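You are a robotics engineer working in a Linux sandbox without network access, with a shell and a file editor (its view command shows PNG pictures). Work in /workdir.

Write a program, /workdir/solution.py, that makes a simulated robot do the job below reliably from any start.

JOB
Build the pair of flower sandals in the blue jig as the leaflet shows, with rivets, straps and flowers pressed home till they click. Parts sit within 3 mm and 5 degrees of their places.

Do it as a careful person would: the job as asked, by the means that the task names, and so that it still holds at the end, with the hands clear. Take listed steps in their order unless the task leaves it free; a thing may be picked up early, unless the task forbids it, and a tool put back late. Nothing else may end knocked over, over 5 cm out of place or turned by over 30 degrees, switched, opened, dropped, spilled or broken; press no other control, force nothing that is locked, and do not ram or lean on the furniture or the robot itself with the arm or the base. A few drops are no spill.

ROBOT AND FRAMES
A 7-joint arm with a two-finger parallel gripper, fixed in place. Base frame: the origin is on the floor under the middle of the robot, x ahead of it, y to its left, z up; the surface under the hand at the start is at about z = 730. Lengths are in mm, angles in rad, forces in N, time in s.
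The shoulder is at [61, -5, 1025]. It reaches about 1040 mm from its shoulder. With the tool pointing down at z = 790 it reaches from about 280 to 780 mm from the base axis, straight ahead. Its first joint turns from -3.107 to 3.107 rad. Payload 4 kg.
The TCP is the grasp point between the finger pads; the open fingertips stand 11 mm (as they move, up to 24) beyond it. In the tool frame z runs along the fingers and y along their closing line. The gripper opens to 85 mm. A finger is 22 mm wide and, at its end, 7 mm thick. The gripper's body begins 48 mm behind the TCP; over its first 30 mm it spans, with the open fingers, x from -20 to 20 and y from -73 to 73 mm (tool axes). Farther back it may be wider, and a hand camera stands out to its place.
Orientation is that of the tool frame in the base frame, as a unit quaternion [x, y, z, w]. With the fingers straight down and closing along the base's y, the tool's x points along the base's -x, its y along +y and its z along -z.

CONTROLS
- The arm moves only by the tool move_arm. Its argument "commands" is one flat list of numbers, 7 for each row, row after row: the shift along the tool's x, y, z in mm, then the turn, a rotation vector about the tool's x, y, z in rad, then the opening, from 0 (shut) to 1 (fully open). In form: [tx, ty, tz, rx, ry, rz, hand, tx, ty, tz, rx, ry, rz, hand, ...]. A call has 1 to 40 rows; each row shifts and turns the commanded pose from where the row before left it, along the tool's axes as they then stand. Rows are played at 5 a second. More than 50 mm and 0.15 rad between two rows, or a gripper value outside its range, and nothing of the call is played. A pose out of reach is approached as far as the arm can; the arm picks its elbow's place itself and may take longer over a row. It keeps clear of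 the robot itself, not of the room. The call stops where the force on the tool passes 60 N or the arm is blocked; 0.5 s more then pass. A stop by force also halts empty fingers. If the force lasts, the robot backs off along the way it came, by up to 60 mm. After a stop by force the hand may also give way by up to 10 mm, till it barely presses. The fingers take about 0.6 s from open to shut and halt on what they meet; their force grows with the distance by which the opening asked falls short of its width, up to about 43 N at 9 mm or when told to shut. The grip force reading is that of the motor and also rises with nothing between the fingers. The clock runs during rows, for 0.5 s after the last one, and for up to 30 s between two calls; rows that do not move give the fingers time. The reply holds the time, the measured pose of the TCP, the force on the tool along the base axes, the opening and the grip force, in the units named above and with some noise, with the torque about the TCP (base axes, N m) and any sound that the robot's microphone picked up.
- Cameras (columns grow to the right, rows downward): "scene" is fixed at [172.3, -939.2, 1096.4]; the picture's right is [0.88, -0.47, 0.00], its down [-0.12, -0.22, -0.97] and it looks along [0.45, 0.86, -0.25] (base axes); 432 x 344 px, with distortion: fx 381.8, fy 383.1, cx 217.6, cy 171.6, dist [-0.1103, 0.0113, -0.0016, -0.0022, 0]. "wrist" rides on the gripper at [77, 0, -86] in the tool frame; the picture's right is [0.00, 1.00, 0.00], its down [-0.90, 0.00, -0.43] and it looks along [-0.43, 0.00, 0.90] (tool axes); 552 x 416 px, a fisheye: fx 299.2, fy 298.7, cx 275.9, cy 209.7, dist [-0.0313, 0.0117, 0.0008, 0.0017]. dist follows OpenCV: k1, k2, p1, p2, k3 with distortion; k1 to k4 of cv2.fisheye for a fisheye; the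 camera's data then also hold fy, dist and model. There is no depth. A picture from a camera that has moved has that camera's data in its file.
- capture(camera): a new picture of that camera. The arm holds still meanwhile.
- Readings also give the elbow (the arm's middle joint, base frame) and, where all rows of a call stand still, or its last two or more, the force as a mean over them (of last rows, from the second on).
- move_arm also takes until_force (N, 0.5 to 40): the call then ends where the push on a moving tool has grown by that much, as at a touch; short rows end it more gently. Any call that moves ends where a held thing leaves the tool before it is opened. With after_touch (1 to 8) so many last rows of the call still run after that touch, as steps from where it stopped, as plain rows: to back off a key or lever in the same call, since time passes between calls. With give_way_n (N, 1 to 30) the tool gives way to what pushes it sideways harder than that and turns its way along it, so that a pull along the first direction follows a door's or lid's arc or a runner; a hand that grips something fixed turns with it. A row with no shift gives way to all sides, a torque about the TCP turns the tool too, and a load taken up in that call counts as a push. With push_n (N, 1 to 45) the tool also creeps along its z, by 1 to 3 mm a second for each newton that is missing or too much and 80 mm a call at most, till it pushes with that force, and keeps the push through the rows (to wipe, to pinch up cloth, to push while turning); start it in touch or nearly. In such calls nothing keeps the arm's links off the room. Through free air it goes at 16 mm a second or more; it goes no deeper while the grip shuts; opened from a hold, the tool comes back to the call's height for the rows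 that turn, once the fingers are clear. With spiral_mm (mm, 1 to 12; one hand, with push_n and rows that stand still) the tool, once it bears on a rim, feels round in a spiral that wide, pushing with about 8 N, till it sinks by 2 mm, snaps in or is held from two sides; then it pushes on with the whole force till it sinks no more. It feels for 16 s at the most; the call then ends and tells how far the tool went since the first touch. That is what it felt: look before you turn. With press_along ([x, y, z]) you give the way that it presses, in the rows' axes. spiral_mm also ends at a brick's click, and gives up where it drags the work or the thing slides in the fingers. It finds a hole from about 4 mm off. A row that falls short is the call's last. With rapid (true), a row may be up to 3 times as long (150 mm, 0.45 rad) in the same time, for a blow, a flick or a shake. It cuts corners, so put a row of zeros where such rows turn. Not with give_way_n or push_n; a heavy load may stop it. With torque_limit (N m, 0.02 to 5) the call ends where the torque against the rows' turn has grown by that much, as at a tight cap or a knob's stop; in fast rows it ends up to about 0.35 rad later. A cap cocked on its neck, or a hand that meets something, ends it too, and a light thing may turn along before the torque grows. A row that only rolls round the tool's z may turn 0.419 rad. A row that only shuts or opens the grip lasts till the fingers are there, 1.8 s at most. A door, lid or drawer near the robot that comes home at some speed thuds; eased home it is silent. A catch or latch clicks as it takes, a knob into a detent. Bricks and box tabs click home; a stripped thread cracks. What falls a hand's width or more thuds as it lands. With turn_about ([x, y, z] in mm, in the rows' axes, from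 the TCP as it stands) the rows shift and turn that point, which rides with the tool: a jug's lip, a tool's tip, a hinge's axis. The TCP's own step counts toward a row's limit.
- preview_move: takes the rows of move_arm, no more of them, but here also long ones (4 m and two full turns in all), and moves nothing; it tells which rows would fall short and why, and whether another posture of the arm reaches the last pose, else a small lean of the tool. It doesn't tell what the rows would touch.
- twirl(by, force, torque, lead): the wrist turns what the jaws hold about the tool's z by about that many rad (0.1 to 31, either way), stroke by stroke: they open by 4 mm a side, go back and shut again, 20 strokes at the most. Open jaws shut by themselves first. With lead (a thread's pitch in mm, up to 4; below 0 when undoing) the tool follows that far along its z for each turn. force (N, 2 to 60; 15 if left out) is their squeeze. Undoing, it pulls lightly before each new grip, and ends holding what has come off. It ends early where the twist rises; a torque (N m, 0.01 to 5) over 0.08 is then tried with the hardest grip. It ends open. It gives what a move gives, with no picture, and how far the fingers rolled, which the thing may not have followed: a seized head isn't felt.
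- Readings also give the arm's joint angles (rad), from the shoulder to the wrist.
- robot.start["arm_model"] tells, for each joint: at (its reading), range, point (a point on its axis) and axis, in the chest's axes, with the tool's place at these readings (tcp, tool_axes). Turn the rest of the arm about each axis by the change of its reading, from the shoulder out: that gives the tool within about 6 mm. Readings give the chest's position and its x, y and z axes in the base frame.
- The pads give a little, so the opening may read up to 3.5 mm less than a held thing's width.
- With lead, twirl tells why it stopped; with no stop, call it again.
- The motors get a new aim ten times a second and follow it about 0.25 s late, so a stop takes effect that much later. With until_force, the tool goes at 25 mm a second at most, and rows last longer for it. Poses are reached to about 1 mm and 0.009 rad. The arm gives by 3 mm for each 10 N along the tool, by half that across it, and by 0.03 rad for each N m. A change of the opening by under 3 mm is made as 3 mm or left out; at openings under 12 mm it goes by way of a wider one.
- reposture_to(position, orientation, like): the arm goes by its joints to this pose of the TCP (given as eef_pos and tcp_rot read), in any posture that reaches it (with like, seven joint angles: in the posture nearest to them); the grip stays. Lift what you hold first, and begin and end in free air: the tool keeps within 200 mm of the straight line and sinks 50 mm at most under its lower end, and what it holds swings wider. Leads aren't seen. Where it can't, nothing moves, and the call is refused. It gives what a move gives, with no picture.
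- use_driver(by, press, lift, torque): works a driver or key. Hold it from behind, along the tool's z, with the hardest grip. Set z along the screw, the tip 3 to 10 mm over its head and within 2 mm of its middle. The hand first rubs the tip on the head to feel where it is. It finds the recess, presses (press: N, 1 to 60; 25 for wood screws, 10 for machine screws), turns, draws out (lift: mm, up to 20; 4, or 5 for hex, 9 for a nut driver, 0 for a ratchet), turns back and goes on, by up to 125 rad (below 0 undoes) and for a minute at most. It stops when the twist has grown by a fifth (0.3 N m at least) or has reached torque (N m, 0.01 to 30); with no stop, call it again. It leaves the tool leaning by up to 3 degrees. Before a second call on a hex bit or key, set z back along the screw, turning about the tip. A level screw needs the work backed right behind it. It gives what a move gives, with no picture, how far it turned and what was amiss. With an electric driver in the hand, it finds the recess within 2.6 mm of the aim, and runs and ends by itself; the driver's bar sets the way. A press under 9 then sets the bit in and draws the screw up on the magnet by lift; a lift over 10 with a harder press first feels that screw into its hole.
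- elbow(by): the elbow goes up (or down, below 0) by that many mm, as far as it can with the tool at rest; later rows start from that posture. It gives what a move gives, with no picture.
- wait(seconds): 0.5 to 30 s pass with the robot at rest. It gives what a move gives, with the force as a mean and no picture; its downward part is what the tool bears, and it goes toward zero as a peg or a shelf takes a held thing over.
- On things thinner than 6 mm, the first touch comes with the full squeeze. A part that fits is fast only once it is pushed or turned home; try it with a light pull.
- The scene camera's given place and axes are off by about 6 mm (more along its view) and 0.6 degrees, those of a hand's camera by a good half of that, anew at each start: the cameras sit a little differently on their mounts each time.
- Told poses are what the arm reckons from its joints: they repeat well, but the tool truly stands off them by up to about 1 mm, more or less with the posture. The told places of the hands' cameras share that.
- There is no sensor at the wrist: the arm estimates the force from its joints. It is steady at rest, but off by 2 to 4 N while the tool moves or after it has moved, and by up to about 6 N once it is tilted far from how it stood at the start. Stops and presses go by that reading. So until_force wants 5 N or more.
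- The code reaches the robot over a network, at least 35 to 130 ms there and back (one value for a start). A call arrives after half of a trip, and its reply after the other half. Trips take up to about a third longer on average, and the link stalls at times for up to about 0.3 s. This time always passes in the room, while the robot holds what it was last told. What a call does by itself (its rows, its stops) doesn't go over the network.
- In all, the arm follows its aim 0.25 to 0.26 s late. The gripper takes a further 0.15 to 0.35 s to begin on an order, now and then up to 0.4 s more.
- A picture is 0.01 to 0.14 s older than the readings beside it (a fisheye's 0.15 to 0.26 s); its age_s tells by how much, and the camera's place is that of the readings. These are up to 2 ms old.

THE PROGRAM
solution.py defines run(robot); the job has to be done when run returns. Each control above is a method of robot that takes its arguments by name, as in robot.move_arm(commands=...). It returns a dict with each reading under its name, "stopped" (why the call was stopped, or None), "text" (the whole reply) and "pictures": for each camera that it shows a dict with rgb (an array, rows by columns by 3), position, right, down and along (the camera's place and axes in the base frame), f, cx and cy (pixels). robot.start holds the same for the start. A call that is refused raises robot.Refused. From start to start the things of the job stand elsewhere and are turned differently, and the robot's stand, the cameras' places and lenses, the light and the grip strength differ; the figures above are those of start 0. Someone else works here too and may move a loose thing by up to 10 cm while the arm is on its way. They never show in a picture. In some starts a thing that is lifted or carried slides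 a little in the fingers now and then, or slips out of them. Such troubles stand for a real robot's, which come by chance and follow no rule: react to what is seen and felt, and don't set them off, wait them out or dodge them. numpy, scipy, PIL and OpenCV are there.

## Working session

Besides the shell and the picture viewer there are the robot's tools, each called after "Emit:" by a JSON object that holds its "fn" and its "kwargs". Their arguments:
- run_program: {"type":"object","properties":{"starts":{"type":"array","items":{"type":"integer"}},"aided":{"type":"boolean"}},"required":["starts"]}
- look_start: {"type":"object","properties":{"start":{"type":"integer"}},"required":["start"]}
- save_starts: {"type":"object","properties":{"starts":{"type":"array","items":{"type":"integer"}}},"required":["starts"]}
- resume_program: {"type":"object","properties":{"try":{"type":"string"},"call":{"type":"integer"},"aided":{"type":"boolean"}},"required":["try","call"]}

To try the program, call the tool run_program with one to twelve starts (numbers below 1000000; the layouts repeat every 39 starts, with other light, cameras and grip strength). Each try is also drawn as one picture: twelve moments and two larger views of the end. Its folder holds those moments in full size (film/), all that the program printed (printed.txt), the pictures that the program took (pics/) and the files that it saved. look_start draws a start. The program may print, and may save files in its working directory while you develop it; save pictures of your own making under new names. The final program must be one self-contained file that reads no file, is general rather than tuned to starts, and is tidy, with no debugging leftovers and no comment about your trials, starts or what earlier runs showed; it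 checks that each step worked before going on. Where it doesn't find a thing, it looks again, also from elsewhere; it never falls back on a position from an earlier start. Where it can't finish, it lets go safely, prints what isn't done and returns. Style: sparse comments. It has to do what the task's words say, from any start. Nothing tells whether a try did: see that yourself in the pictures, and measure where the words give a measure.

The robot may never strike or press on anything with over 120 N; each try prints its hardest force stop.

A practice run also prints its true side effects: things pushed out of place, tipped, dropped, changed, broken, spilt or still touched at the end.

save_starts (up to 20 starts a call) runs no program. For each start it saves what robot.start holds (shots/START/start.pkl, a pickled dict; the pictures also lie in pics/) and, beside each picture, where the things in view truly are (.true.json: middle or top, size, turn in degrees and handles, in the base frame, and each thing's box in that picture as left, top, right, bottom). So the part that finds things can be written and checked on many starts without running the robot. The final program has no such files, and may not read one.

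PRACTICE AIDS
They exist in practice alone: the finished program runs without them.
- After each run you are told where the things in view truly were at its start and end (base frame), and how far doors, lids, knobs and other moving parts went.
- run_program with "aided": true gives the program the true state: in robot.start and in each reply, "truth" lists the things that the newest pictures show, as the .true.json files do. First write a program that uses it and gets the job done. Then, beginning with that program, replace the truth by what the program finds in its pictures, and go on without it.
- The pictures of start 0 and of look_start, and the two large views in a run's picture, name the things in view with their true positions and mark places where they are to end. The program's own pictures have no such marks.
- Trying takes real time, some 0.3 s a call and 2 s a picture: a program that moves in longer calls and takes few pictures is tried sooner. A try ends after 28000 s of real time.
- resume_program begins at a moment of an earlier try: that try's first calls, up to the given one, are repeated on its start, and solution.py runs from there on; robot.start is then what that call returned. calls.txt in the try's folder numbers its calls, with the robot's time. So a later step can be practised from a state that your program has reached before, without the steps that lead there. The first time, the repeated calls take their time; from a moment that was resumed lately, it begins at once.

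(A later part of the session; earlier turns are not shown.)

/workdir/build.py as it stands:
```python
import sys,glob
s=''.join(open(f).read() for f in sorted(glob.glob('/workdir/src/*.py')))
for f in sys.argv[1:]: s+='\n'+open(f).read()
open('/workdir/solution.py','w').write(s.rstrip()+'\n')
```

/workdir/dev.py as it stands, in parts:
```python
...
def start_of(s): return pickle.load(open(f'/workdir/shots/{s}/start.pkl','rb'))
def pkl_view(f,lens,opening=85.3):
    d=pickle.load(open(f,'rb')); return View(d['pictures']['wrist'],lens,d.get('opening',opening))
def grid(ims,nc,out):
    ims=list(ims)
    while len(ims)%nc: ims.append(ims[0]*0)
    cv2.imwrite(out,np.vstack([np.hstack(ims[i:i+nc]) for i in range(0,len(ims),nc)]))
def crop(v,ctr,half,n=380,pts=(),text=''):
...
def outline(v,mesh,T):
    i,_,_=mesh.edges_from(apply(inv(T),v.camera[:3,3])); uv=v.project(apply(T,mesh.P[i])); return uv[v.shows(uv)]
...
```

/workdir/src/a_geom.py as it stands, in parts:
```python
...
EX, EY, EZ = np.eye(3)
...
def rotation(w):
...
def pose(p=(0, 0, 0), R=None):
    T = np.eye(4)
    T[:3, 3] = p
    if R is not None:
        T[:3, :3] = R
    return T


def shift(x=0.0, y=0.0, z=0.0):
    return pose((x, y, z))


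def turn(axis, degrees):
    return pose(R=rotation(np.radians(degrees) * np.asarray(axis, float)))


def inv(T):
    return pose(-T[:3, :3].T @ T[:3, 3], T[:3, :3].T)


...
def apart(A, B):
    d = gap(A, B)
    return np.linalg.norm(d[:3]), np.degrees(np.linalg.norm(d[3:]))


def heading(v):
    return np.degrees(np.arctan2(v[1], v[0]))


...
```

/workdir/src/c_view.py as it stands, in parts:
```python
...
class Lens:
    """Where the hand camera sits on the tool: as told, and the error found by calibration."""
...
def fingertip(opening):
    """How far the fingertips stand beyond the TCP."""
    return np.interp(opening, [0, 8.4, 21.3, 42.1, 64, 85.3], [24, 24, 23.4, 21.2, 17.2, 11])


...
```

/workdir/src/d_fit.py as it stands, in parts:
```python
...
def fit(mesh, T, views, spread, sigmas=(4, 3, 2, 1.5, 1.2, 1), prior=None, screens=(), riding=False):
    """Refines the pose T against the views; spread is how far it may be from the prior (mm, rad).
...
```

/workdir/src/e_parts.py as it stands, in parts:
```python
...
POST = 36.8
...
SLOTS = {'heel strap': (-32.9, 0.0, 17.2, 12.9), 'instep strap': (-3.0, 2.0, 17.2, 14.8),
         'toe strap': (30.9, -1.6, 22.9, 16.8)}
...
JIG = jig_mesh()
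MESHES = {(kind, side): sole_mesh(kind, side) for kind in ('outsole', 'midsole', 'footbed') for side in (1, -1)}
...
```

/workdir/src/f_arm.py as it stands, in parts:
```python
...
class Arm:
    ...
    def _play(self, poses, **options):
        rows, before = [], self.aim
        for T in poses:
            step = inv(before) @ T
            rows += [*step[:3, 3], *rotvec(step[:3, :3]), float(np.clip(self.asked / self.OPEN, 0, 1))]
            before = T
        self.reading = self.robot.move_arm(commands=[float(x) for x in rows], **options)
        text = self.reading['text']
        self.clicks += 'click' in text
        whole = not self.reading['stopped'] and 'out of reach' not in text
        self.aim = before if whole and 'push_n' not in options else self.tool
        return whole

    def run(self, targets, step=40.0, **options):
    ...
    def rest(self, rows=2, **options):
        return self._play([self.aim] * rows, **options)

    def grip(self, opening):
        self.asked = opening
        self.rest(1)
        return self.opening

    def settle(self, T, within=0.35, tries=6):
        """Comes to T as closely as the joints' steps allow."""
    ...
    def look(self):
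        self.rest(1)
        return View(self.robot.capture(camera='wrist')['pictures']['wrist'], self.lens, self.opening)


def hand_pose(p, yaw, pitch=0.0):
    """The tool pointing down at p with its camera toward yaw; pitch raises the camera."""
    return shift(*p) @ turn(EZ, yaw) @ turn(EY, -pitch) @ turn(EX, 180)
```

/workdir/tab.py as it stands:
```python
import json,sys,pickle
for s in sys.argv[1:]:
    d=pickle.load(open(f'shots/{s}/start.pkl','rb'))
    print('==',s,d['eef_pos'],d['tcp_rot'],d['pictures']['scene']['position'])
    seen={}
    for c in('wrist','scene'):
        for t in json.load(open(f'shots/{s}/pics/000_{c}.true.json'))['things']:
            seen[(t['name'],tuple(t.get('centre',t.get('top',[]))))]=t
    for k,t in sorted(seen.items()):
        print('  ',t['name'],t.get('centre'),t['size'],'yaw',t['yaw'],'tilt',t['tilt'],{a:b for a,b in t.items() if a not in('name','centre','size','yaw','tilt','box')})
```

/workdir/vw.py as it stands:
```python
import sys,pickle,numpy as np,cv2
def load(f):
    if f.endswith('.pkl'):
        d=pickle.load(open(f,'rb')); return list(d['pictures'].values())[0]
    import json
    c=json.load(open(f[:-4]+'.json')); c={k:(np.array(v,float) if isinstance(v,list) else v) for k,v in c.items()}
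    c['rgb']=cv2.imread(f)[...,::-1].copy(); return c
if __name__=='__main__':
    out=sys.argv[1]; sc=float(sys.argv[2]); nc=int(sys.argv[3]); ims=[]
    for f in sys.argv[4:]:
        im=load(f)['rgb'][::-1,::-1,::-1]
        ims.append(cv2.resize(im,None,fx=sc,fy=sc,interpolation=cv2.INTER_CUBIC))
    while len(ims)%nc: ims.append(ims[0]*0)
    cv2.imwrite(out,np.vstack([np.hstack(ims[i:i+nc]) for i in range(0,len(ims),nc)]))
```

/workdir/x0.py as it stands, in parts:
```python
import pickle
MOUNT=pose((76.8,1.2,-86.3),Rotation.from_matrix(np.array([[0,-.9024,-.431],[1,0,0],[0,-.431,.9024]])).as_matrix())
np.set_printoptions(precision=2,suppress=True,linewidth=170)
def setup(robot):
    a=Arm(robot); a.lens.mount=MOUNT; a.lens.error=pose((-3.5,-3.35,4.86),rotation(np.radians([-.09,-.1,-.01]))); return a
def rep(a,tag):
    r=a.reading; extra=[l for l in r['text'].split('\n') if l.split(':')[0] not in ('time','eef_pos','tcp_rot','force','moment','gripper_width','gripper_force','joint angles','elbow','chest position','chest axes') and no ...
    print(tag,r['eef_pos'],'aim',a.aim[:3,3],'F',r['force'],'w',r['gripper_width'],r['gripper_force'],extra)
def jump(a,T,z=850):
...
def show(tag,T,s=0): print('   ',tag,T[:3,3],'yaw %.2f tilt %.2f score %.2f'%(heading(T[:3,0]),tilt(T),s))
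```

View /workdir/v/a.png

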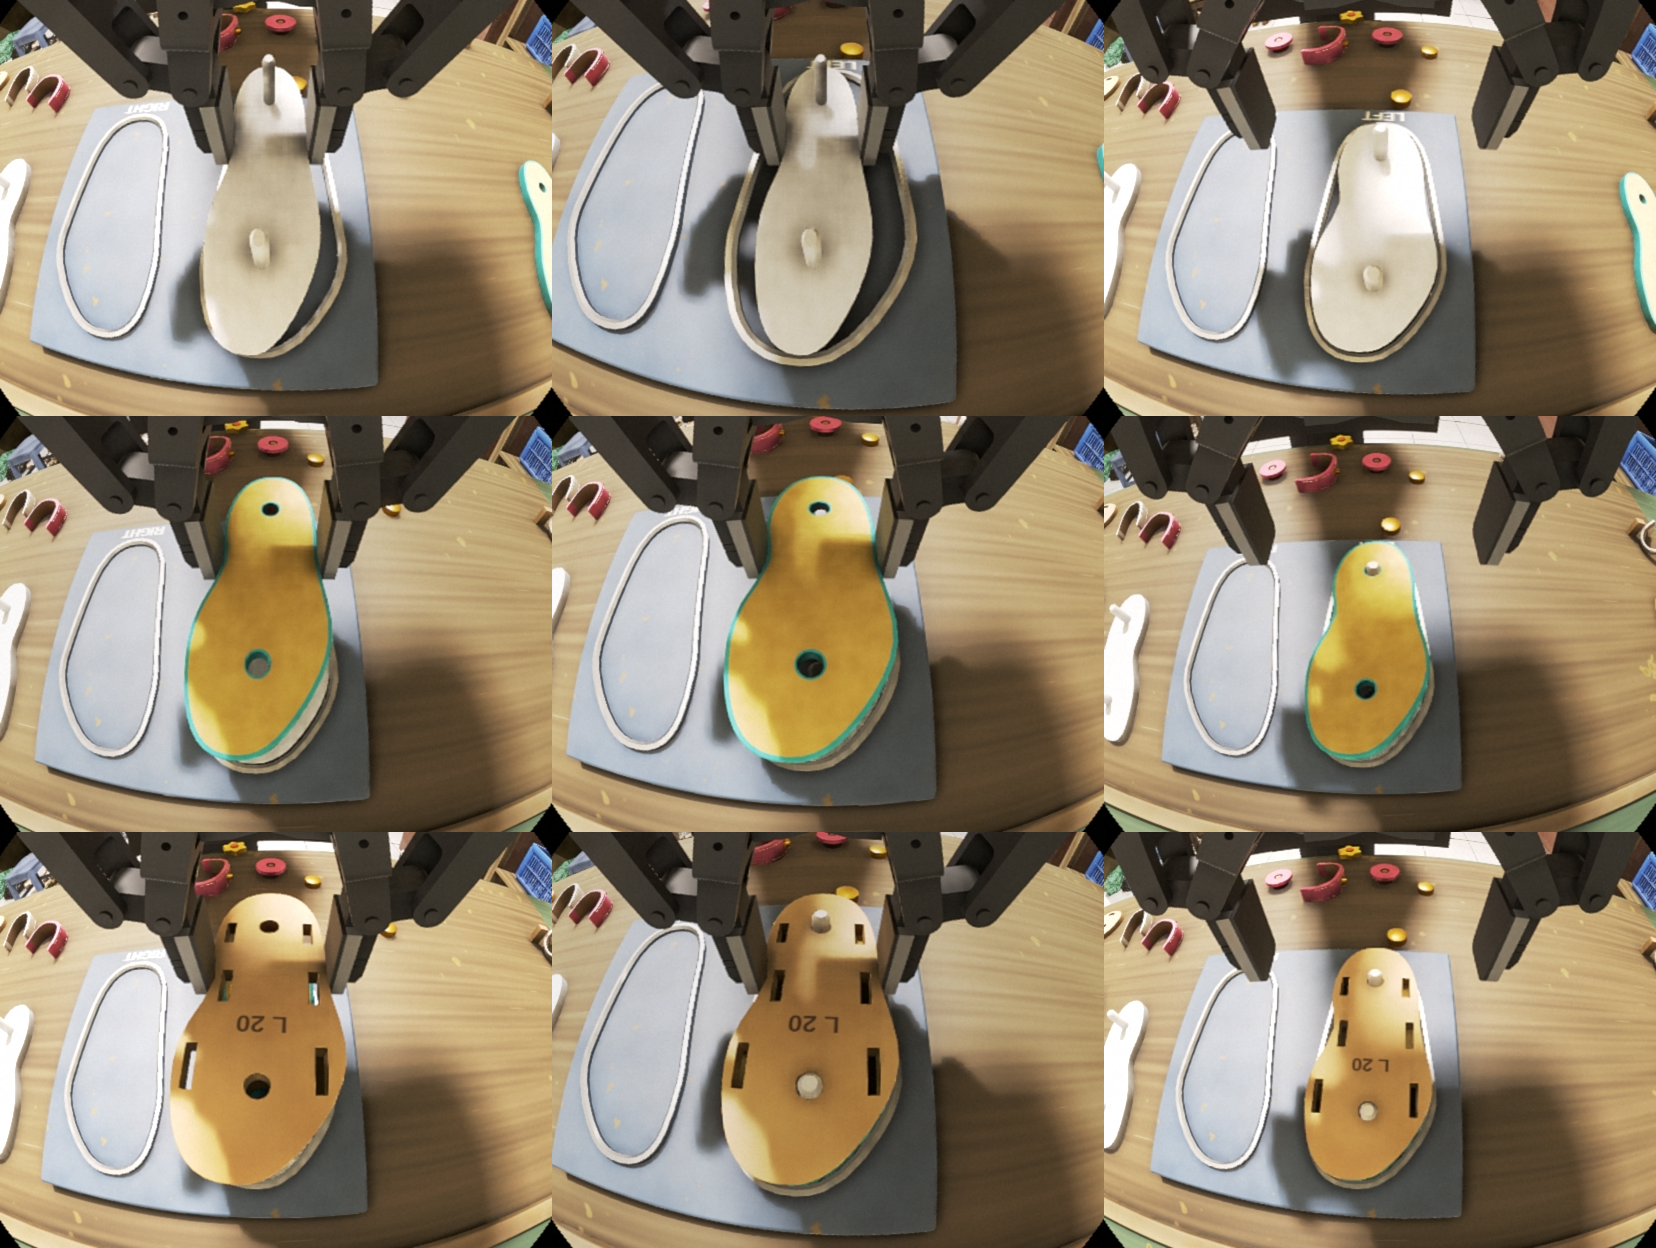

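```bash
cd /workdir
cat > t6.py <<'E'
from dev import *
exec(open('x0.py').read())
L=Lens(start_of(1)); L.mount=MOUNT; L.error=pose((-3.5,-3.35,4.86),rotation(np.radians([-.09,-.1,-.01])))
J=shift(570.5,55.4,753.2); ims=[]
for n in (4,12,3):
    v=pkl_view(f'runs/006_start1/v{n}.pkl',L)
    J2,s=fit(JIG,J,[v],[3,3,.3,1e-3,1e-3,1e-3]); print(J2[:3,3],s)
    T=shift(568.04,106.41,753.4)@turn(EZ,-1.1)
    ims.append(crop(v,np.array([570,90,755.]),110,640,[(outline(v,JIG,J),(0,255,0)),(outline(v,MESHES['outsole',1],T),(0,0,255))]))
grid(ims,3,'v/a.png')
E
python3 t6.py
```

```text
[570.66  60.04 753.21] 0.6837768458398414
[570.29  59.94 753.4 ] 0.5936959815315273
[570.78  59.71 753.29] 0.5674665566801438
```

View /workdir/v/a.png

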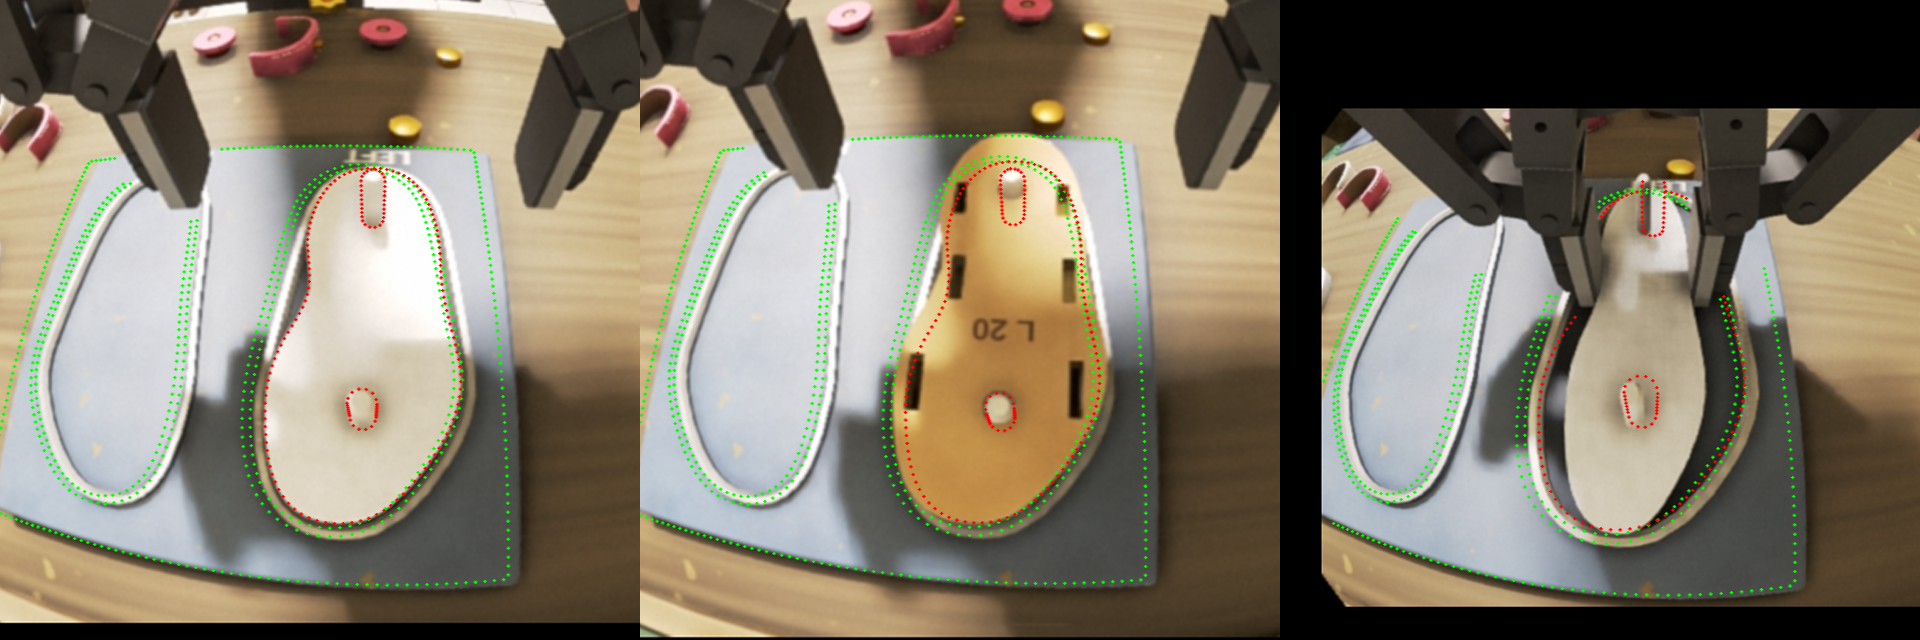

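```bash
cd /workdir && cat > t6.py <<'E'
from dev import *
exec(open('x0.py').read())
L=Lens(start_of(1)); L.mount=MOUNT; L.error=pose((-3.5,-3.35,4.86),rotation(np.radians([-.09,-.1,-.01])))
J=shift(570.5,58,753.2); ims=[]
for f in [f'runs/005_start1/jig{n}.pkl' for n in (0,3,7,12)]+[f'runs/006_start1/v{n}.pkl' for n in (1,2,3,4,5,6,8,9,10,12)]:
    v=pkl_view(f,L)
    J2,s=fit(JIG,J,[v],[3,3,.3,1e-3,1e-3,1e-2]); print(f,J2[:3,3],heading(J2[:3,0]),s)
E
python3 t6.py; python3 tab.py 1; ls runs/*
```

```text
runs/005_start1/jig0.pkl [570.39  55.32 753.23] 0.09398585881166538 0.771926475711574
runs/005_start1/jig3.pkl [570.44  55.5  753.2 ] 0.12631805794536402 0.7672270932222743
runs/005_start1/jig7.pkl [570.85  55.43 753.  ] 0.143118891475966 0.7368765504473963
runs/005_start1/jig12.pkl [570.61  55.72 753.03] 0.06827909970266582 0.7620419771067531
runs/006_start1/v1.pkl [570.93  60.89 753.31] -0.8242436955936561 0.6709292585802267
runs/006_start1/v2.pkl [570.67  59.9  753.32] -0.9930483855727502 0.612085280824443
runs/006_start1/v3.pkl [570.55  60.05 753.42] -1.00924619688413 0.6681979324448657
runs/006_start1/v4.pkl [570.62  60.11 753.26] -1.044820812403517 0.7503837728857086
runs/006_start1/v5.pkl [572.76  62.91 753.46] -0.4415372721179973 0.788321908399954
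runs/006_start1/v6.pkl [570.77  60.11 753.06] -1.0385501013990475 0.5528712520952954
runs/006_start1/v8.pkl [570.8   59.95 753.39] -1.0709808196053272 0.6248773370627457
runs/006_start1/v9.pkl [570.5  58.  753.2] 0.0 0.0
runs/006_start1/v10.pkl [570.6   60.17 753.46] -1.0443799948603374 0.5075192346343239
runs/006_start1/v12.pkl [570.51  60.   753.45] -1.0063534551332551 0.6543950642684834
== 1 [386.9, -261.8, 1087.1] [-0.001, 1.0, 0.0, 0.0] [-251.7  688.7 1106.6]
   flower button [338.0, 328.0, 745.0] [25.0, 25.0, 12.0] yaw 97.0 tilt 0 {'foot_top_z': [739.0, 751.0]}
   heel cushion [370.0, 0.0, 749.0] [29.0, 29.0, 4.0] yaw -90.0 tilt 0 {'foot_top_z': [747.0, 751.0]}
   heel cushion [370.0, 110.0, 749.0] [29.0, 29.0, 4.0] yaw -90.0 tilt 0 {'foot_top_z': [747.0, 751.0]}
   heel strap [446.0, 454.0, 747.0] [38.0, 34.0, 40.0] yaw 14.0 tilt 50 {'foot_top_z': [722.0, 773.0]}
   instep strap [332.0, 283.0, 747.0] [38.0, 18.0, 47.0] yaw -19.0 tilt 87 {'foot_top_z': [737.0, 757.0]}
   left footbed [585.0, 425.0, 743.0] [61.0, 133.0, 8.0] yaw -90.0 tilt 0 {'foot_top_z': [739.0, 747.0]}
   left midsole [585.0, 325.0, 743.0] [61.0, 133.0, 8.0] yaw -90.0 tilt 0 {'foot_top_z': [739.0, 747.0]}
   left outsole [585.0, 225.0, 755.0] [61.0, 133.0, 32.0] yaw -90.0 tilt 0 {'foot_top_z': [739.0, 771.0]}
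   right footbed [378.0, -319.0, 743.0] [61.0, 133.0, 8.0] yaw -10.0 tilt 0 {'foot_top_z': [739.0, 747.0]}
   right midsole [559.0, -205.0, 743.0] [61.0, 133.0, 8.0] yaw 93.0 tilt 0 {'foot_top_z': [739.0, 747.0]}
   right outsole [585.0, -115.0, 755.0] [61.0, 133.0, 32.0] yaw -90.0 tilt 0 {'foot_top_z': [739.0, 771.0]}
   sole rivet [389.0, 150.0, 743.0] [16.0, 16.0, 8.0] yaw 78.0 tilt 0 {'foot_top_z': [739.0, 747.0]}
   sole rivet [398.0, -40.0, 743.0] [16.0, 16.0, 8.0] yaw -33.0 tilt 0 {'foot_top_z': [739.0, 747.0]}
   sole rivet [453.0, 208.0, 743.0] [16.0, 16.0, 8.0] yaw -158.0 tilt 0 {'foot_top_z': [739.0, 747.0]}
   sole rivet [460.0, 121.0, 743.0] [16.0, 16.0, 8.0] yaw -176.0 tilt 0 {'foot_top_z': [739.0, 747.0]}
   toe strap [384.0, 55.0, 748.0] [49.0, 20.0, 38.0] yaw 170.0 tilt 86 {'foot_top_z': [737.0, 759.0]}
runs/002_start1:
pics

runs/003_start1:
c0.pkl
c1.pkl
c10.pkl
c11.pkl
c2.pkl
c3.pkl
c4.pkl
c5.pkl
c6.pkl
c7.pkl
c8.pkl
c9.pkl
calls.txt
film
film.png
leaf0.pkl
leaf1.pkl
leaf2.pkl
pics
printed.txt
solution.py
top.pkl
top2.pkl

runs/004_start1:
calls.txt
film
film.png
h0.1.pkl
h0.25.pkl
h0.5.pkl
h0.75.pkl
h0.pkl
h1.pkl
pics
printed.txt
solution.py

runs/005_start1:
calls.txt
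fb0.pkl
fb1.pkl
fb2.pkl
fb3.pkl
fb4.pkl
fb5.pkl
fb6.pkl
fb7.pkl
film
film.png
heel0.pkl
heel1.pkl
heel2.pkl
heel4.pkl
heel7.pkl
ins0.pkl
ins1.pkl
ins2.pkl
ins3.pkl
ins4.pkl
ins5.pkl
ins6.pkl
ins7.pkl
jig0.pkl
jig1.pkl
jig10.pkl
jig11.pkl
jig12.pkl
jig13.pkl
jig14.pkl
jig15.pkl
jig2.pkl
jig3.pkl
jig4.pkl
jig5.pkl
jig6.pkl
jig7.pkl
jig8.pkl
jig9.pkl
mid1.pkl
mid2.pkl
mid4.pkl
mid7.pkl
out1.pkl
out2.pkl
out3.pkl
out4.pkl
out6.pkl
out7.pkl
pics
printed.txt
scene3.pkl
scene4.pkl
solution.py
toe0.pkl
toe2.pkl
toe3.pkl
toe5.pkl
toe6.pkl
toe7.pkl

runs/006_start1:
calls.txt
film
film.png
pics
printed.txt
solution.py
v1.pkl
v10.pkl
v11.pkl
v12.pkl
v2.pkl
v3.pkl
v4.pkl
v5.pkl
v6.pkl
v7.pkl
v8.pkl
v9.pkl
```

```bash
cd /workdir
tail -3 runs/006_start1/calls.txt
python3 - <<'E'
s=open('/workdir/src/f_arm.py').read()
s=s.replace("""        self.aim = before if whole and 'push_n' not in options else self.tool
        return whole
""","""        self.aim = before if whole else self.tool
        mm, degrees = apart(self.aim, self.tool)
        if (mm > 2 or degrees > 1.5) and np.linalg.norm(self.force) < 2.5:
            self.aim = self.tool
        return whole
""")
open('/workdir/src/f_arm.py','w').write(s)
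s=open('/workdir/x0.py').read()
s=s.replace("import pickle\n","import pickle,time\nT0=time.time()\n").replace("print(tag,r['eef_pos']","print('%.0f/%.0f'%(r['time'],time.time()-T0),tag,r['eef_pos']")
open('/workdir/x0.py','w').write(s)
E
cat > x2.py <<'E'
def run(robot):
    a=setup(robot); rep(a,'start')
    base=shift(567.9,106.3,753.3)@turn(EZ,-1.1)
    for kind,T,zt,w,goal,top in (('cushion',shift(370.4,110.5,747),-0.0,29,base@shift(-POST,0,24),10),('rivet',shift(460,121,739.3),1.5,15.6,base@shift(-POST,0,28),7),('rivet',shift(453,208,739.3),1.5,15.6,base@shift(POST,0,24),7)):
        m=MESHES[kind,0]; G=hand_pose((0,0,zt+fingertip(w)),0)
        a.asked=w+22; jump(a,shift(z=25)@T@G,830); v=look(a); T,s=fit(m,T,[v],[2,2,.1,1e-3,1e-3,1e-3]); show(kind,T,s)
        a.settle(T@G); rep(a,'at'); a.grip(w-3); rep(a,'grip')
        if kind=='rivet': a.grip(0); rep(a,'grip')
        H=inv(a.tool)@T
        a.run([shift(z=40)@a.aim],15); rep(a,'lift')
        jump(a,shift(z=top+12)@goal@inv(H),830); v=look(a)
        H2,s=fit(m,H,[v],[1,1,1,.05,.05,.05],riding=True); show('in hand',inv(H)@H2,s); H=H2
        a.settle(shift(z=top)@goal@G); rep(a,'hover'); print((goal@G)[:3,3])
        a.run([shift(z=-top-3)@a.aim],2,until_force=6); rep(a,'down'); look(a)
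        if kind=='rivet':
            for f in (15,30,45):
                a.rest(6,push_n=f); rep(a,f'push {f}')
                if 'click' in a.reading['text']: break
            print(a.reading['text']); look(a)
        a.grip(w+10); rep(a,'open'); a.run([shift(z=45)@a.aim],15); rep(a,'up'); a.grip(60); v=look(a)
        T,s=fit(m,goal,[v],[1,1,3,1e-3,1e-3,1e-3]); show('placed',T,s); show('goal',goal)
E
python3 build.py x0.py x2.py
```

```text
123 141.8 s move_arm
124 142.6 s move_arm
125 142.7 s capture
```

Emit:
{"fn": "resume_program", "kwargs": {"try": "006_start1", "call": 148}}

```text
refused: call: 1 to 125 in that try
```

Emit:
{"fn": "resume_program", "kwargs": {"try": "006_start1", "call": 125}}

```text
start 1: the program ran to its end; ended at 236 s after 95 calls; force stops 0; side effects: none; picture: runs/007_start1/film.png
truly, at the start (base frame, mm): left outsole middle [585.0, 225.0, 755.0], turned -90.0 degrees; left midsole middle [585.0, 325.0, 743.0], turned -90.0 degrees; left footbed middle [585.0, 425.0, 743.0], turned -90.0 degrees; heel cushion middle [370.0, 110.0, 749.0], turned -90.0 degrees; right outsole middle [585.0, -115.0, 755.0], turned -90.0 degrees; right midsole middle [559.0, -205.0, 743.0], turned 93.0 degrees; right footbed middle [378.0, -319.0, 743.0], turned -10.0 degrees; heel cushion middle [370.0, 0.0, 749.0], turned -90.0 degrees; sole rivet middle [460.0, 121.0, 743.0], turned -176.0 degrees; sole rivet middle [389.0, 150.0, 743.0], turned 78.0 degrees; toe strap middle [384.0, 55.0, 748.0], turned 170.0 degrees; flower button middle [338.0, 328.0, 745.0], turned 97.0 degrees; instep strap middle [332.0, 283.0, 747.0], turned -19.0 degrees; heel strap middle [446.0, 454.0, 747.0], turned 14.0 degrees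; sole rivet middle [453.0, 208.0, 743.0], turned -158.0 degrees; sole rivet middle [398.0, -40.0, 743.0], turned -33.0 degrees
truly, at the end (base frame, mm): left outsole middle [573.0, 106.0, 769.0], turned -91.0 degrees; left midsole middle [573.0, 106.0, 765.0], turned -91.0 degrees; left footbed middle [573.0, 106.0, 773.0], turned -91.0 degrees; heel cushion middle [532.0, 107.0, 779.0], turned -91.0 degrees; right outsole middle [586.0, -115.0, 755.0], turned -90.0 degrees; right midsole middle [559.0, -205.0, 743.0], turned 93.0 degrees; right footbed middle [378.0, -318.0, 743.0], turned -10.0 degrees; heel cushion middle [370.0, 0.0, 749.0], turned -90.0 degrees; sole rivet middle [532.0, 107.0, 787.0], turned -175.0 degrees; sole rivet middle [389.0, 150.0, 743.0], turned 78.0 degrees; toe strap middle [384.0, 55.0, 748.0], turned 169.0 degrees; flower button middle [338.0, 328.0, 745.0], turned 97.0 degrees; instep strap middle [332.0, 283.0, 747.0], turned -19.0 degrees; heel strap middle [446.0, 454.0, 747.0], turned 14.0 degrees; sole rivet middle [607.0, 105.0, 783.0], turned -158.0 degrees; toe strap middle [439.0, -116.0, 748.0], turned -109.0 degrees
1024.9]
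chest axes: [[1.0, 0.0, 0.0011], [0.0, 1.0, 0.0002], [-0.0011, -0.0002, 1.0]]
200/386 open [532.8, 107.9, 806.3] aim [532.8 107.9 806.3] F [-1.2, -0.9, -1.2] w 25.7 0.1 ['mean force: [-1.22, -0.91, -0.84]', 'heard: pop']
201/390 up [531.6, 107.3, 825.8] aim [531.6 107.3 825.8] F [0.1, -0.5, -0.3] w 25.7 0.0 []
    placed [531.78 107.75 781.44] yaw -1.10 tilt 0.00 score 0.63
    goal [531.11 107.01 781.3 ] yaw -1.10 tilt 0.00 score 0.00
    rivet [452.91 208.68 739.3 ] yaw -0.00 tilt 0.00 score 0.72
210/398 at [452.9, 208.3, 764.8] aim [452.91 208.68 764.47] F [0.6, -0.4, 1.8] w 37.5 0.0 []
212/402 grip [452.8, 208.2, 763.6] aim [452.91 208.68 764.47] F [0.2, -0.7, 1.9] w 15.9 18.4 ['mean force: [0.28, -0.59, 1.9]']
213/406 grip [452.8, 208.2, 763.6] aim [452.91 208.68 764.47] F [0.2, -0.6, 1.9] w 15.9 40.5 ['mean force: [0.18, -0.63, 1.9]']
214/408 lift [452.3, 207.5, 804.6] aim [452.91 208.68 804.47] F [0.0, -0.1, -0.1] w 15.9 40.0 []
    in hand [ 0.27 -0.32 -0.15] yaw -0.00 tilt 1.20 score 0.43
221/418 hover [605.0, 105.7, 809.9] aim [604.69 105.59 809.47] F [0.9, 0.2, -0.1] w 15.9 40.3 []
[604.69 105.59 802.47]
223/424 down [605.2, 105.3, 803.3] aim [604.69 105.59 799.47] F [-0.4, -0.7, 5.1] w 15.9 39.4 []
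226/444 push 15 [605.5, 105.5, 803.1] aim [604.69 105.59 799.47] F [-2.4, -1.7, 14.4] w 15.9 39.7 ['mean force: [-2.44, -1.63, 13.29]']
228/464 push 30 [605.9, 105.8, 801.3] aim [604.69 105.59 799.47] F [-7.3, -1.9, 30.9] w 15.7 39.3 ['mean force: [-6.38, -1.75, 27.21]', 'heard: snap']
229/487 push 45 [606.7, 105.7, 800.0] aim [604.69 105.59 799.47] F [-10.6, -2.3, 44.9] w 15.7 40.0 ['mean force: [-10.57, -2.36, 42.34]']
time: 229.3
eef_pos: [606.7, 105.7, 800.0]
tcp_rot: [1.0, -0.007, 0.003, -0.001]
force: [-10.6, -2.3, 44.9]
mean force: [-10.57, -2.36, 42.34]
moment: [-0.09, 0.66, 0.08]
gripper_width: 15.7
gripper_force: 40.0
joint angles: [0.201, 0.834, 0.021, 1.419, -0.021, 0.881, -0.187]
elbow: [367.0, 57.0, 1307.1]
joints allow a turn about the tool's z of: [3.491, -4.014]
chest position: [-1.0, -0.3, 1024.7]
chest axes: [[1.0, 0.0, 0.0011], [0.0, 1.0, 0.0002], [-0.0011, -0.0002, 1.0]]
232/517 open [607.0, 105.5, 801.4] aim [607.  105.5 801.4] F [1.4, 0.1, 0.1] w 25.7 0.0 ['mean force: [1.24, 0.09, 0.35]', 'heard: pop']
234/525 up [604.7, 105.5, 817.0] aim [604.7 105.5 817. ] F [-1.0, -0.1, -1.1] w 25.7 0.1 []
    placed [605.49 105.66 777.  ] yaw -1.10 tilt 0.00 score 0.54
    goal [604.69 105.59 777.3 ] yaw -1.10 tilt 0.00 score 0.00
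```

```bash
cd /workdir && cat runs/007_start1/printed.txt | cut -c1-220 | head -42; python3 vw.py v/a.png 1 4 runs/007_start1/v{2,3,4,6,7,8,9,11,12,13,14}.pkl
```

```text
143/253 start [555.2, 107.4, 833.6] aim [555.2 107.4 833.6] F [-1.0, -0.2, 0.1] w 84.8 0.0 ['taken']
    cushion [370.24 110.41 747.  ] yaw -0.00 tilt 0.00 score 0.80
151/260 at [370.4, 110.5, 770.1] aim [370.24 110.41 769.58] F [-0.4, -0.7, 0.5] w 50.8 0.1 []
153/262 grip [370.4, 110.5, 770.1] aim [370.24 110.41 769.58] F [-0.5, -0.8, 0.5] w 28.9 11.1 ['mean force: [-0.46, -0.71, 0.53]']
154/263 lift [371.1, 110.2, 810.2] aim [370.24 110.41 809.58] F [-1.0, 0.6, 1.1] w 28.9 11.3 []
    in hand [-0.28 -0.01 -0.27] yaw 0.00 tilt 0.87 score 0.58
162/275 hover [530.9, 106.7, 810.1] aim [531.11 107.01 809.89] F [0.2, 0.2, -0.6] w 28.9 11.5 []
[531.11 107.01 799.89]
165/284 down [531.0, 107.4, 800.9] aim [531.  107.4 800.9] F [-2.2, 0.0, 2.1] w 28.9 11.3 ["stopped in row 7: the force on the tool changed by as much as was asked; the commanded pose now lies on the row's line, as far a
167/301 open [531.1, 107.4, 801.0] aim [531.  107.4 800.9] F [-1.5, -0.1, -0.8] w 39.2 0.0 ['mean force: [-1.47, -0.09, -0.82]']
168/302 up [530.5, 107.1, 845.6] aim [531.  107.4 845.9] F [-1.1, -0.1, 0.1] w 39.2 0.0 []
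    placed [530.92 107.27 777.3 ] yaw -1.10 tilt 0.00 score 0.64
    goal [531.11 107.01 777.3 ] yaw -1.10 tilt 0.00 score 0.00
    rivet [460.02 121.43 739.31] yaw 0.00 tilt 0.00 score 0.72
180/310 at [460.2, 121.5, 764.3] aim [460.02 121.43 764.47] F [-0.8, -0.7, 0.2] w 37.3 0.0 []
181/312 grip [460.2, 121.5, 764.3] aim [460.02 121.43 764.47] F [-0.7, -0.8, 0.3] w 15.9 18.7 ['mean force: [-0.73, -0.74, 0.32]']
182/314 grip [460.3, 121.5, 764.3] aim [460.02 121.43 764.47] F [-0.7, -0.7, 0.3] w 15.9 39.9 ['mean force: [-0.75, -0.74, 0.3]']
183/315 lift [459.6, 121.6, 804.4] aim [460.02 121.43 804.47] F [-0.7, -0.2, -0.8] w 15.9 39.5 []
    in hand [ 0.16 -0.11 -0.04] yaw 0.00 tilt 1.69 score 0.65
189/322 hover [531.2, 106.8, 813.1] aim [531.11 107.01 813.47] F [-0.5, 0.6, 0.1] w 15.9 39.3 []
[531.11 107.01 806.47]
190/328 down [531.5, 106.9, 807.8] aim [531.5 106.9 807.8] F [-0.9, -0.5, 0.6] w 15.9 39.4 ["stopped in row 5: the force on the tool changed by as much as was asked; the commanded pose now lies on the row's line, as far 
193/345 push 15 [531.2, 107.3, 806.5] aim [531.5 106.9 807.8] F [-4.3, -1.6, 11.9] w 15.9 39.9 ['mean force: [-4.64, -1.35, 12.74]', 'heard: snap']
195/357 push 30 [532.0, 107.5, 805.1] aim [531.5 106.9 807.8] F [-9.0, -1.4, 28.7] w 15.9 39.8 ['mean force: [-8.7, -1.77, 26.89]']
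197/368 push 45 [532.1, 107.7, 804.8] aim [531.5 106.9 807.8] F [-14.1, -2.5, 44.0] w 15.9 39.4 ['mean force: [-13.79, -2.5, 42.97]']
time: 196.9
eef_pos: [532.1, 107.7, 804.8]
tcp_rot: [1.0, -0.011, 0.007, 0.001]
force: [-14.1, -2.5, 44.0]
mean force: [-13.79, -2.5, 42.97]
moment: [0.05, 0.21, 0.07]
gripper_width: 15.9
gripper_force: 39.4
joint angles: [0.241, 0.698, 0.024, 1.709, -0.016, 0.723, -0.234]
elbow: [323.8, 59.1, 1347.0]
joints allow a turn about the tool's z of: [3.665, -4.189]
chest position: [-1.0, -0.3, 1024.9]
chest axes: [[1.0, 0.0, 0.0011], [0.0, 1.0, 0.0002], [-0.0011, -0.0002, 1.0]]
200/386 open [532.8, 107.9, 806.3] aim [532.8 107.9 806.3] F [-1.2, -0.9, -1.2] w 25.7 0.1 ['mean force: [-1.22, -0.91, -0.84]', 'heard: pop']
201/390 up [531.6, 107.3, 825.8] aim [531.6 107.3 825.8] F [0.1, -0.5, -0.3] w 25.7 0.0 []
    placed [531.78 107.75 781.44] yaw -1.10 tilt 0.00 score 0.63
    goal [531.11 107.01 781.3 ] yaw -1.10 tilt 0.00 score 0.00
```

View /workdir/v/a.png

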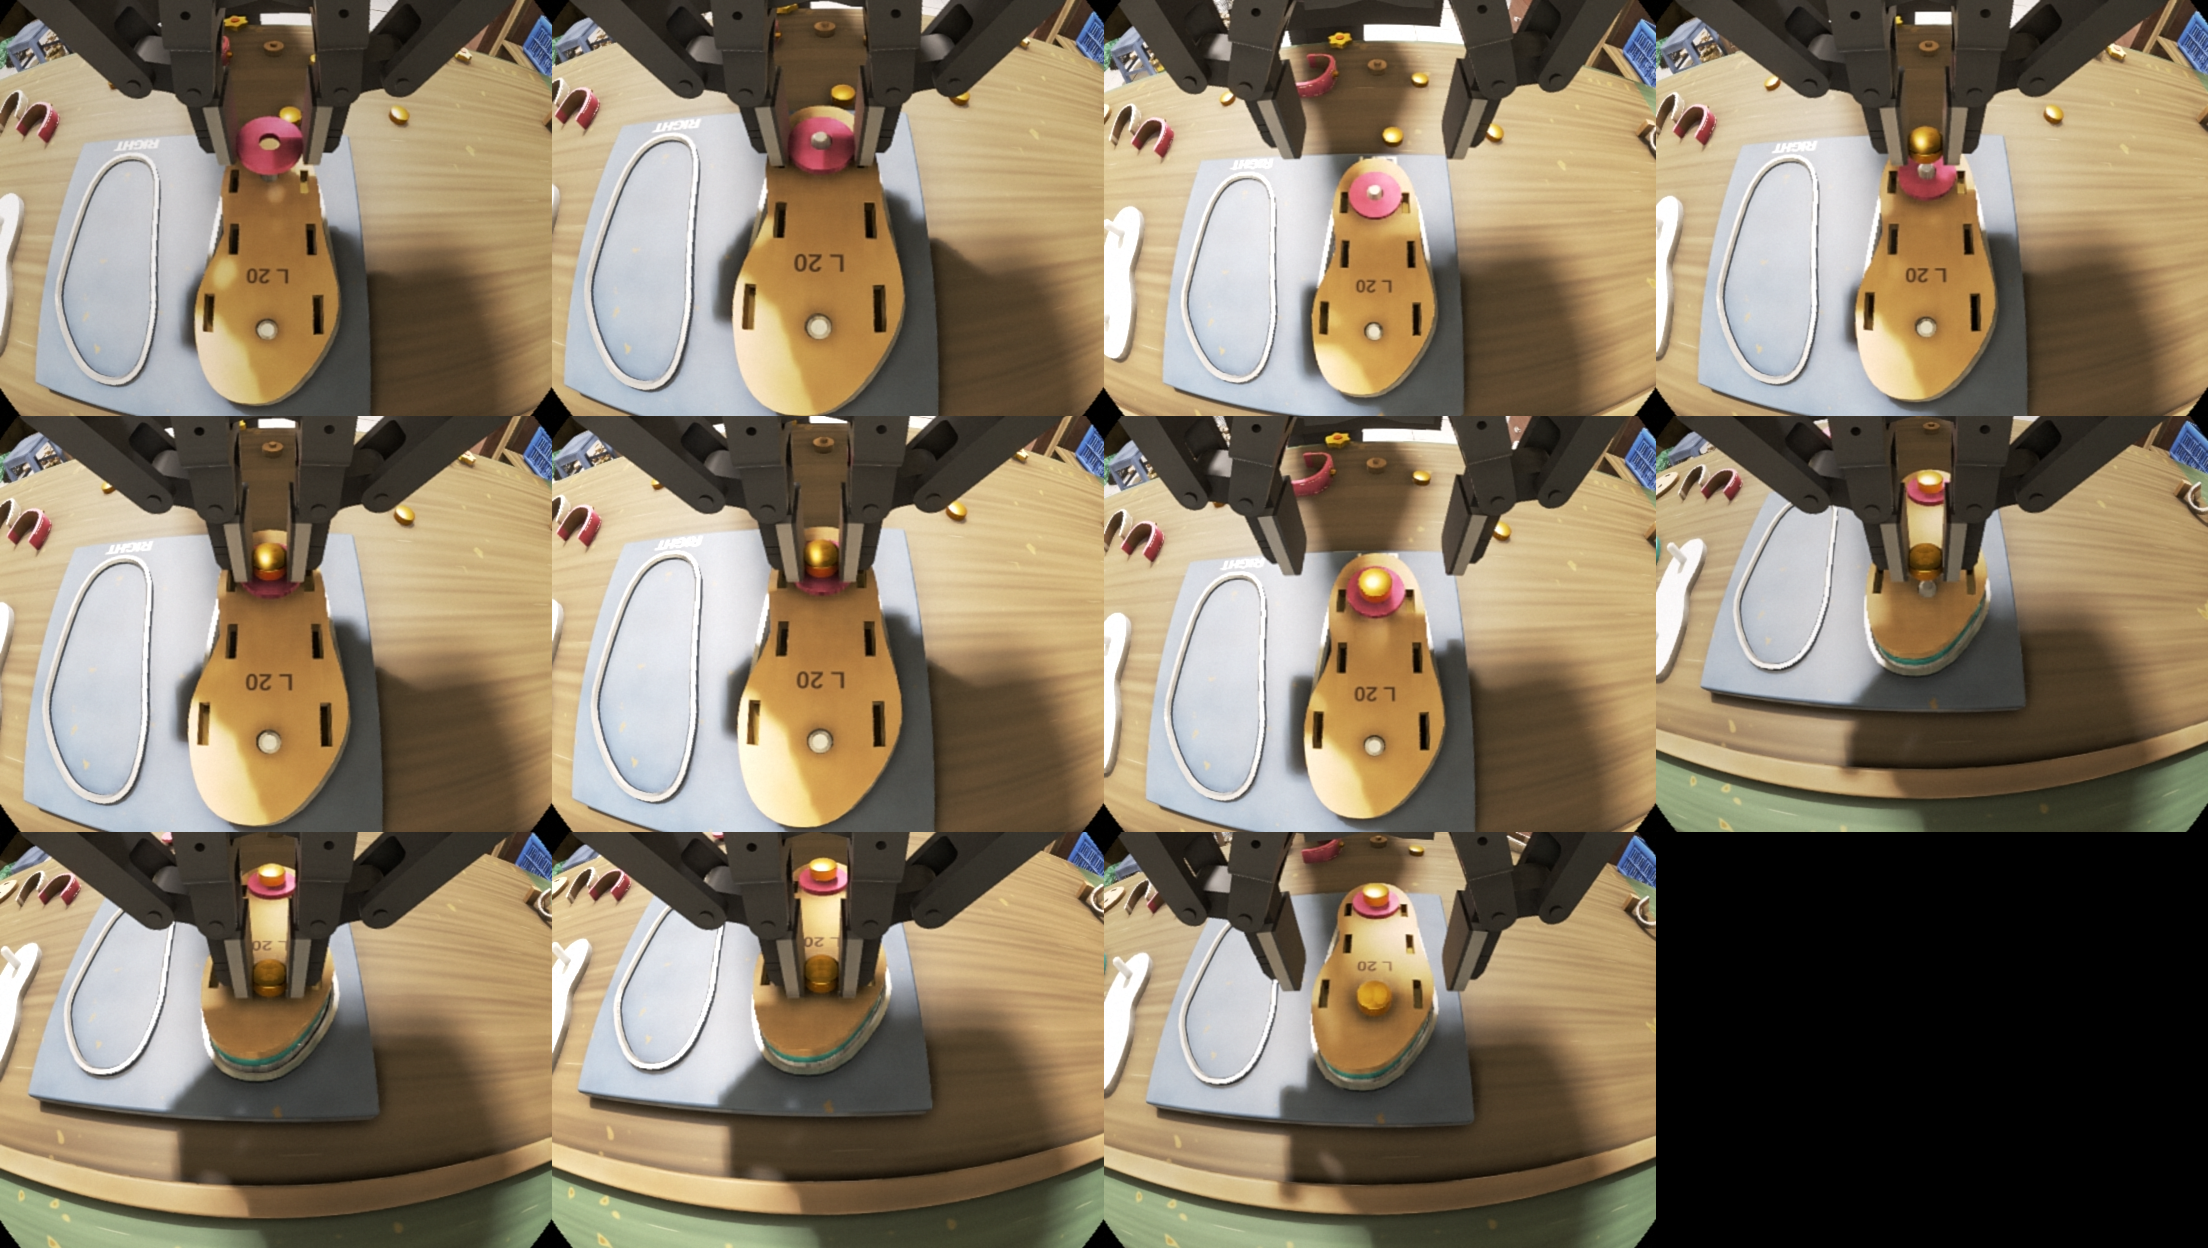

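```bash
cd /workdir
cat > x3.py <<'E'
def press(a,T,tag,deep=25,f=38):
    a.run([shift(z=3)@T]); rep(a,tag+' above')
    a.run([shift(z=-deep)@T],5,until_force=f); rep(a,tag+' pressed')
    a.run([shift(z=15)@a.aim]); rep(a,tag+' up')
def grasp(x,z,lean,yaw,w): return shift(x,0,z)@turn(EY,lean)@hand_pose((0,0,fingertip(w)),yaw)
def run(robot):
    a=setup(robot); rep(a,'start')
    base=shift(568.7,106.3,753.3)@turn(EZ,-1.1)
    a.asked=0; a.run([shift(z=15)@a.aim]); a.grip(0)
    for x,z in ((POST,24+8+2),(-POST,28+8+2)):
        T=base@hand_pose((x,0,z+24),0); a.run([shift(z=15)@T]); press(a,T,'rivet')
    a.asked=70; a.run([base@hand_pose((-20,0,85),0)]); v=look(a)
    F,s=fit(MESHES['footbed',1],base@shift(z=16),[v],[2,2,.2,1e-3,1e-3,.03]); show('footbed',F,s)
    # heel strap
    T=shift(440.5,475.8,743.9)@turn(EZ,103)@turn(EY,-50); m=MESHES['heel strap',0]; w=38
    G=grasp(-1,17,0,0,w)
    a.asked=w+22; jump(a,T@G@shift(z=-45),860); v=look(a); T,s=fit(m,T,[v],[2,2,.5,.02,.02,.05]); show('heel',T,s)
    a.run([T@G@shift(z=-10)],15); a.settle(T@G); rep(a,'at'); a.grip(w-3); rep(a,'grip'); a.grip(w-6); rep(a,'grip'); H=inv(a.tool)@T
    a.run([shift(z=50)@a.aim],15); rep(a,'lift')
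    x,y,_,_=SLOTS['heel strap']; goal=F@shift(x,y,0)
    jump(a,shift(z=24)@goal@inv(H),860); v=look(a)
    H2,s=fit(m,H,[v],[1,1,1,.03,.08,.03],riding=True); show('in hand',inv(H)@H2,s); H=H2
    a.settle(shift(z=11)@goal@inv(H)); rep(a,'hover'); print((goal@inv(H))[:3,3]); look(a)
    a.run([shift(z=-14)@a.aim],2,until_force=6); rep(a,'down'); look(a)
    a.run([shift(z=-20)@a.aim],4,until_force=25); rep(a,'down2'); look(a)
    a.grip(w+10); rep(a,'open'); a.run([shift(z=45)@a.aim],15); rep(a,'up'); v=look(a)
    T,s=fit(m,goal,[v],[1,1,3,.03,.03,.03]); show('placed',T,s); show('goal',goal)
E
python3 build.py x0.py x3.py; tail -1 runs/007_start1/calls.txt
```

```text
220 235.8 s capture
```

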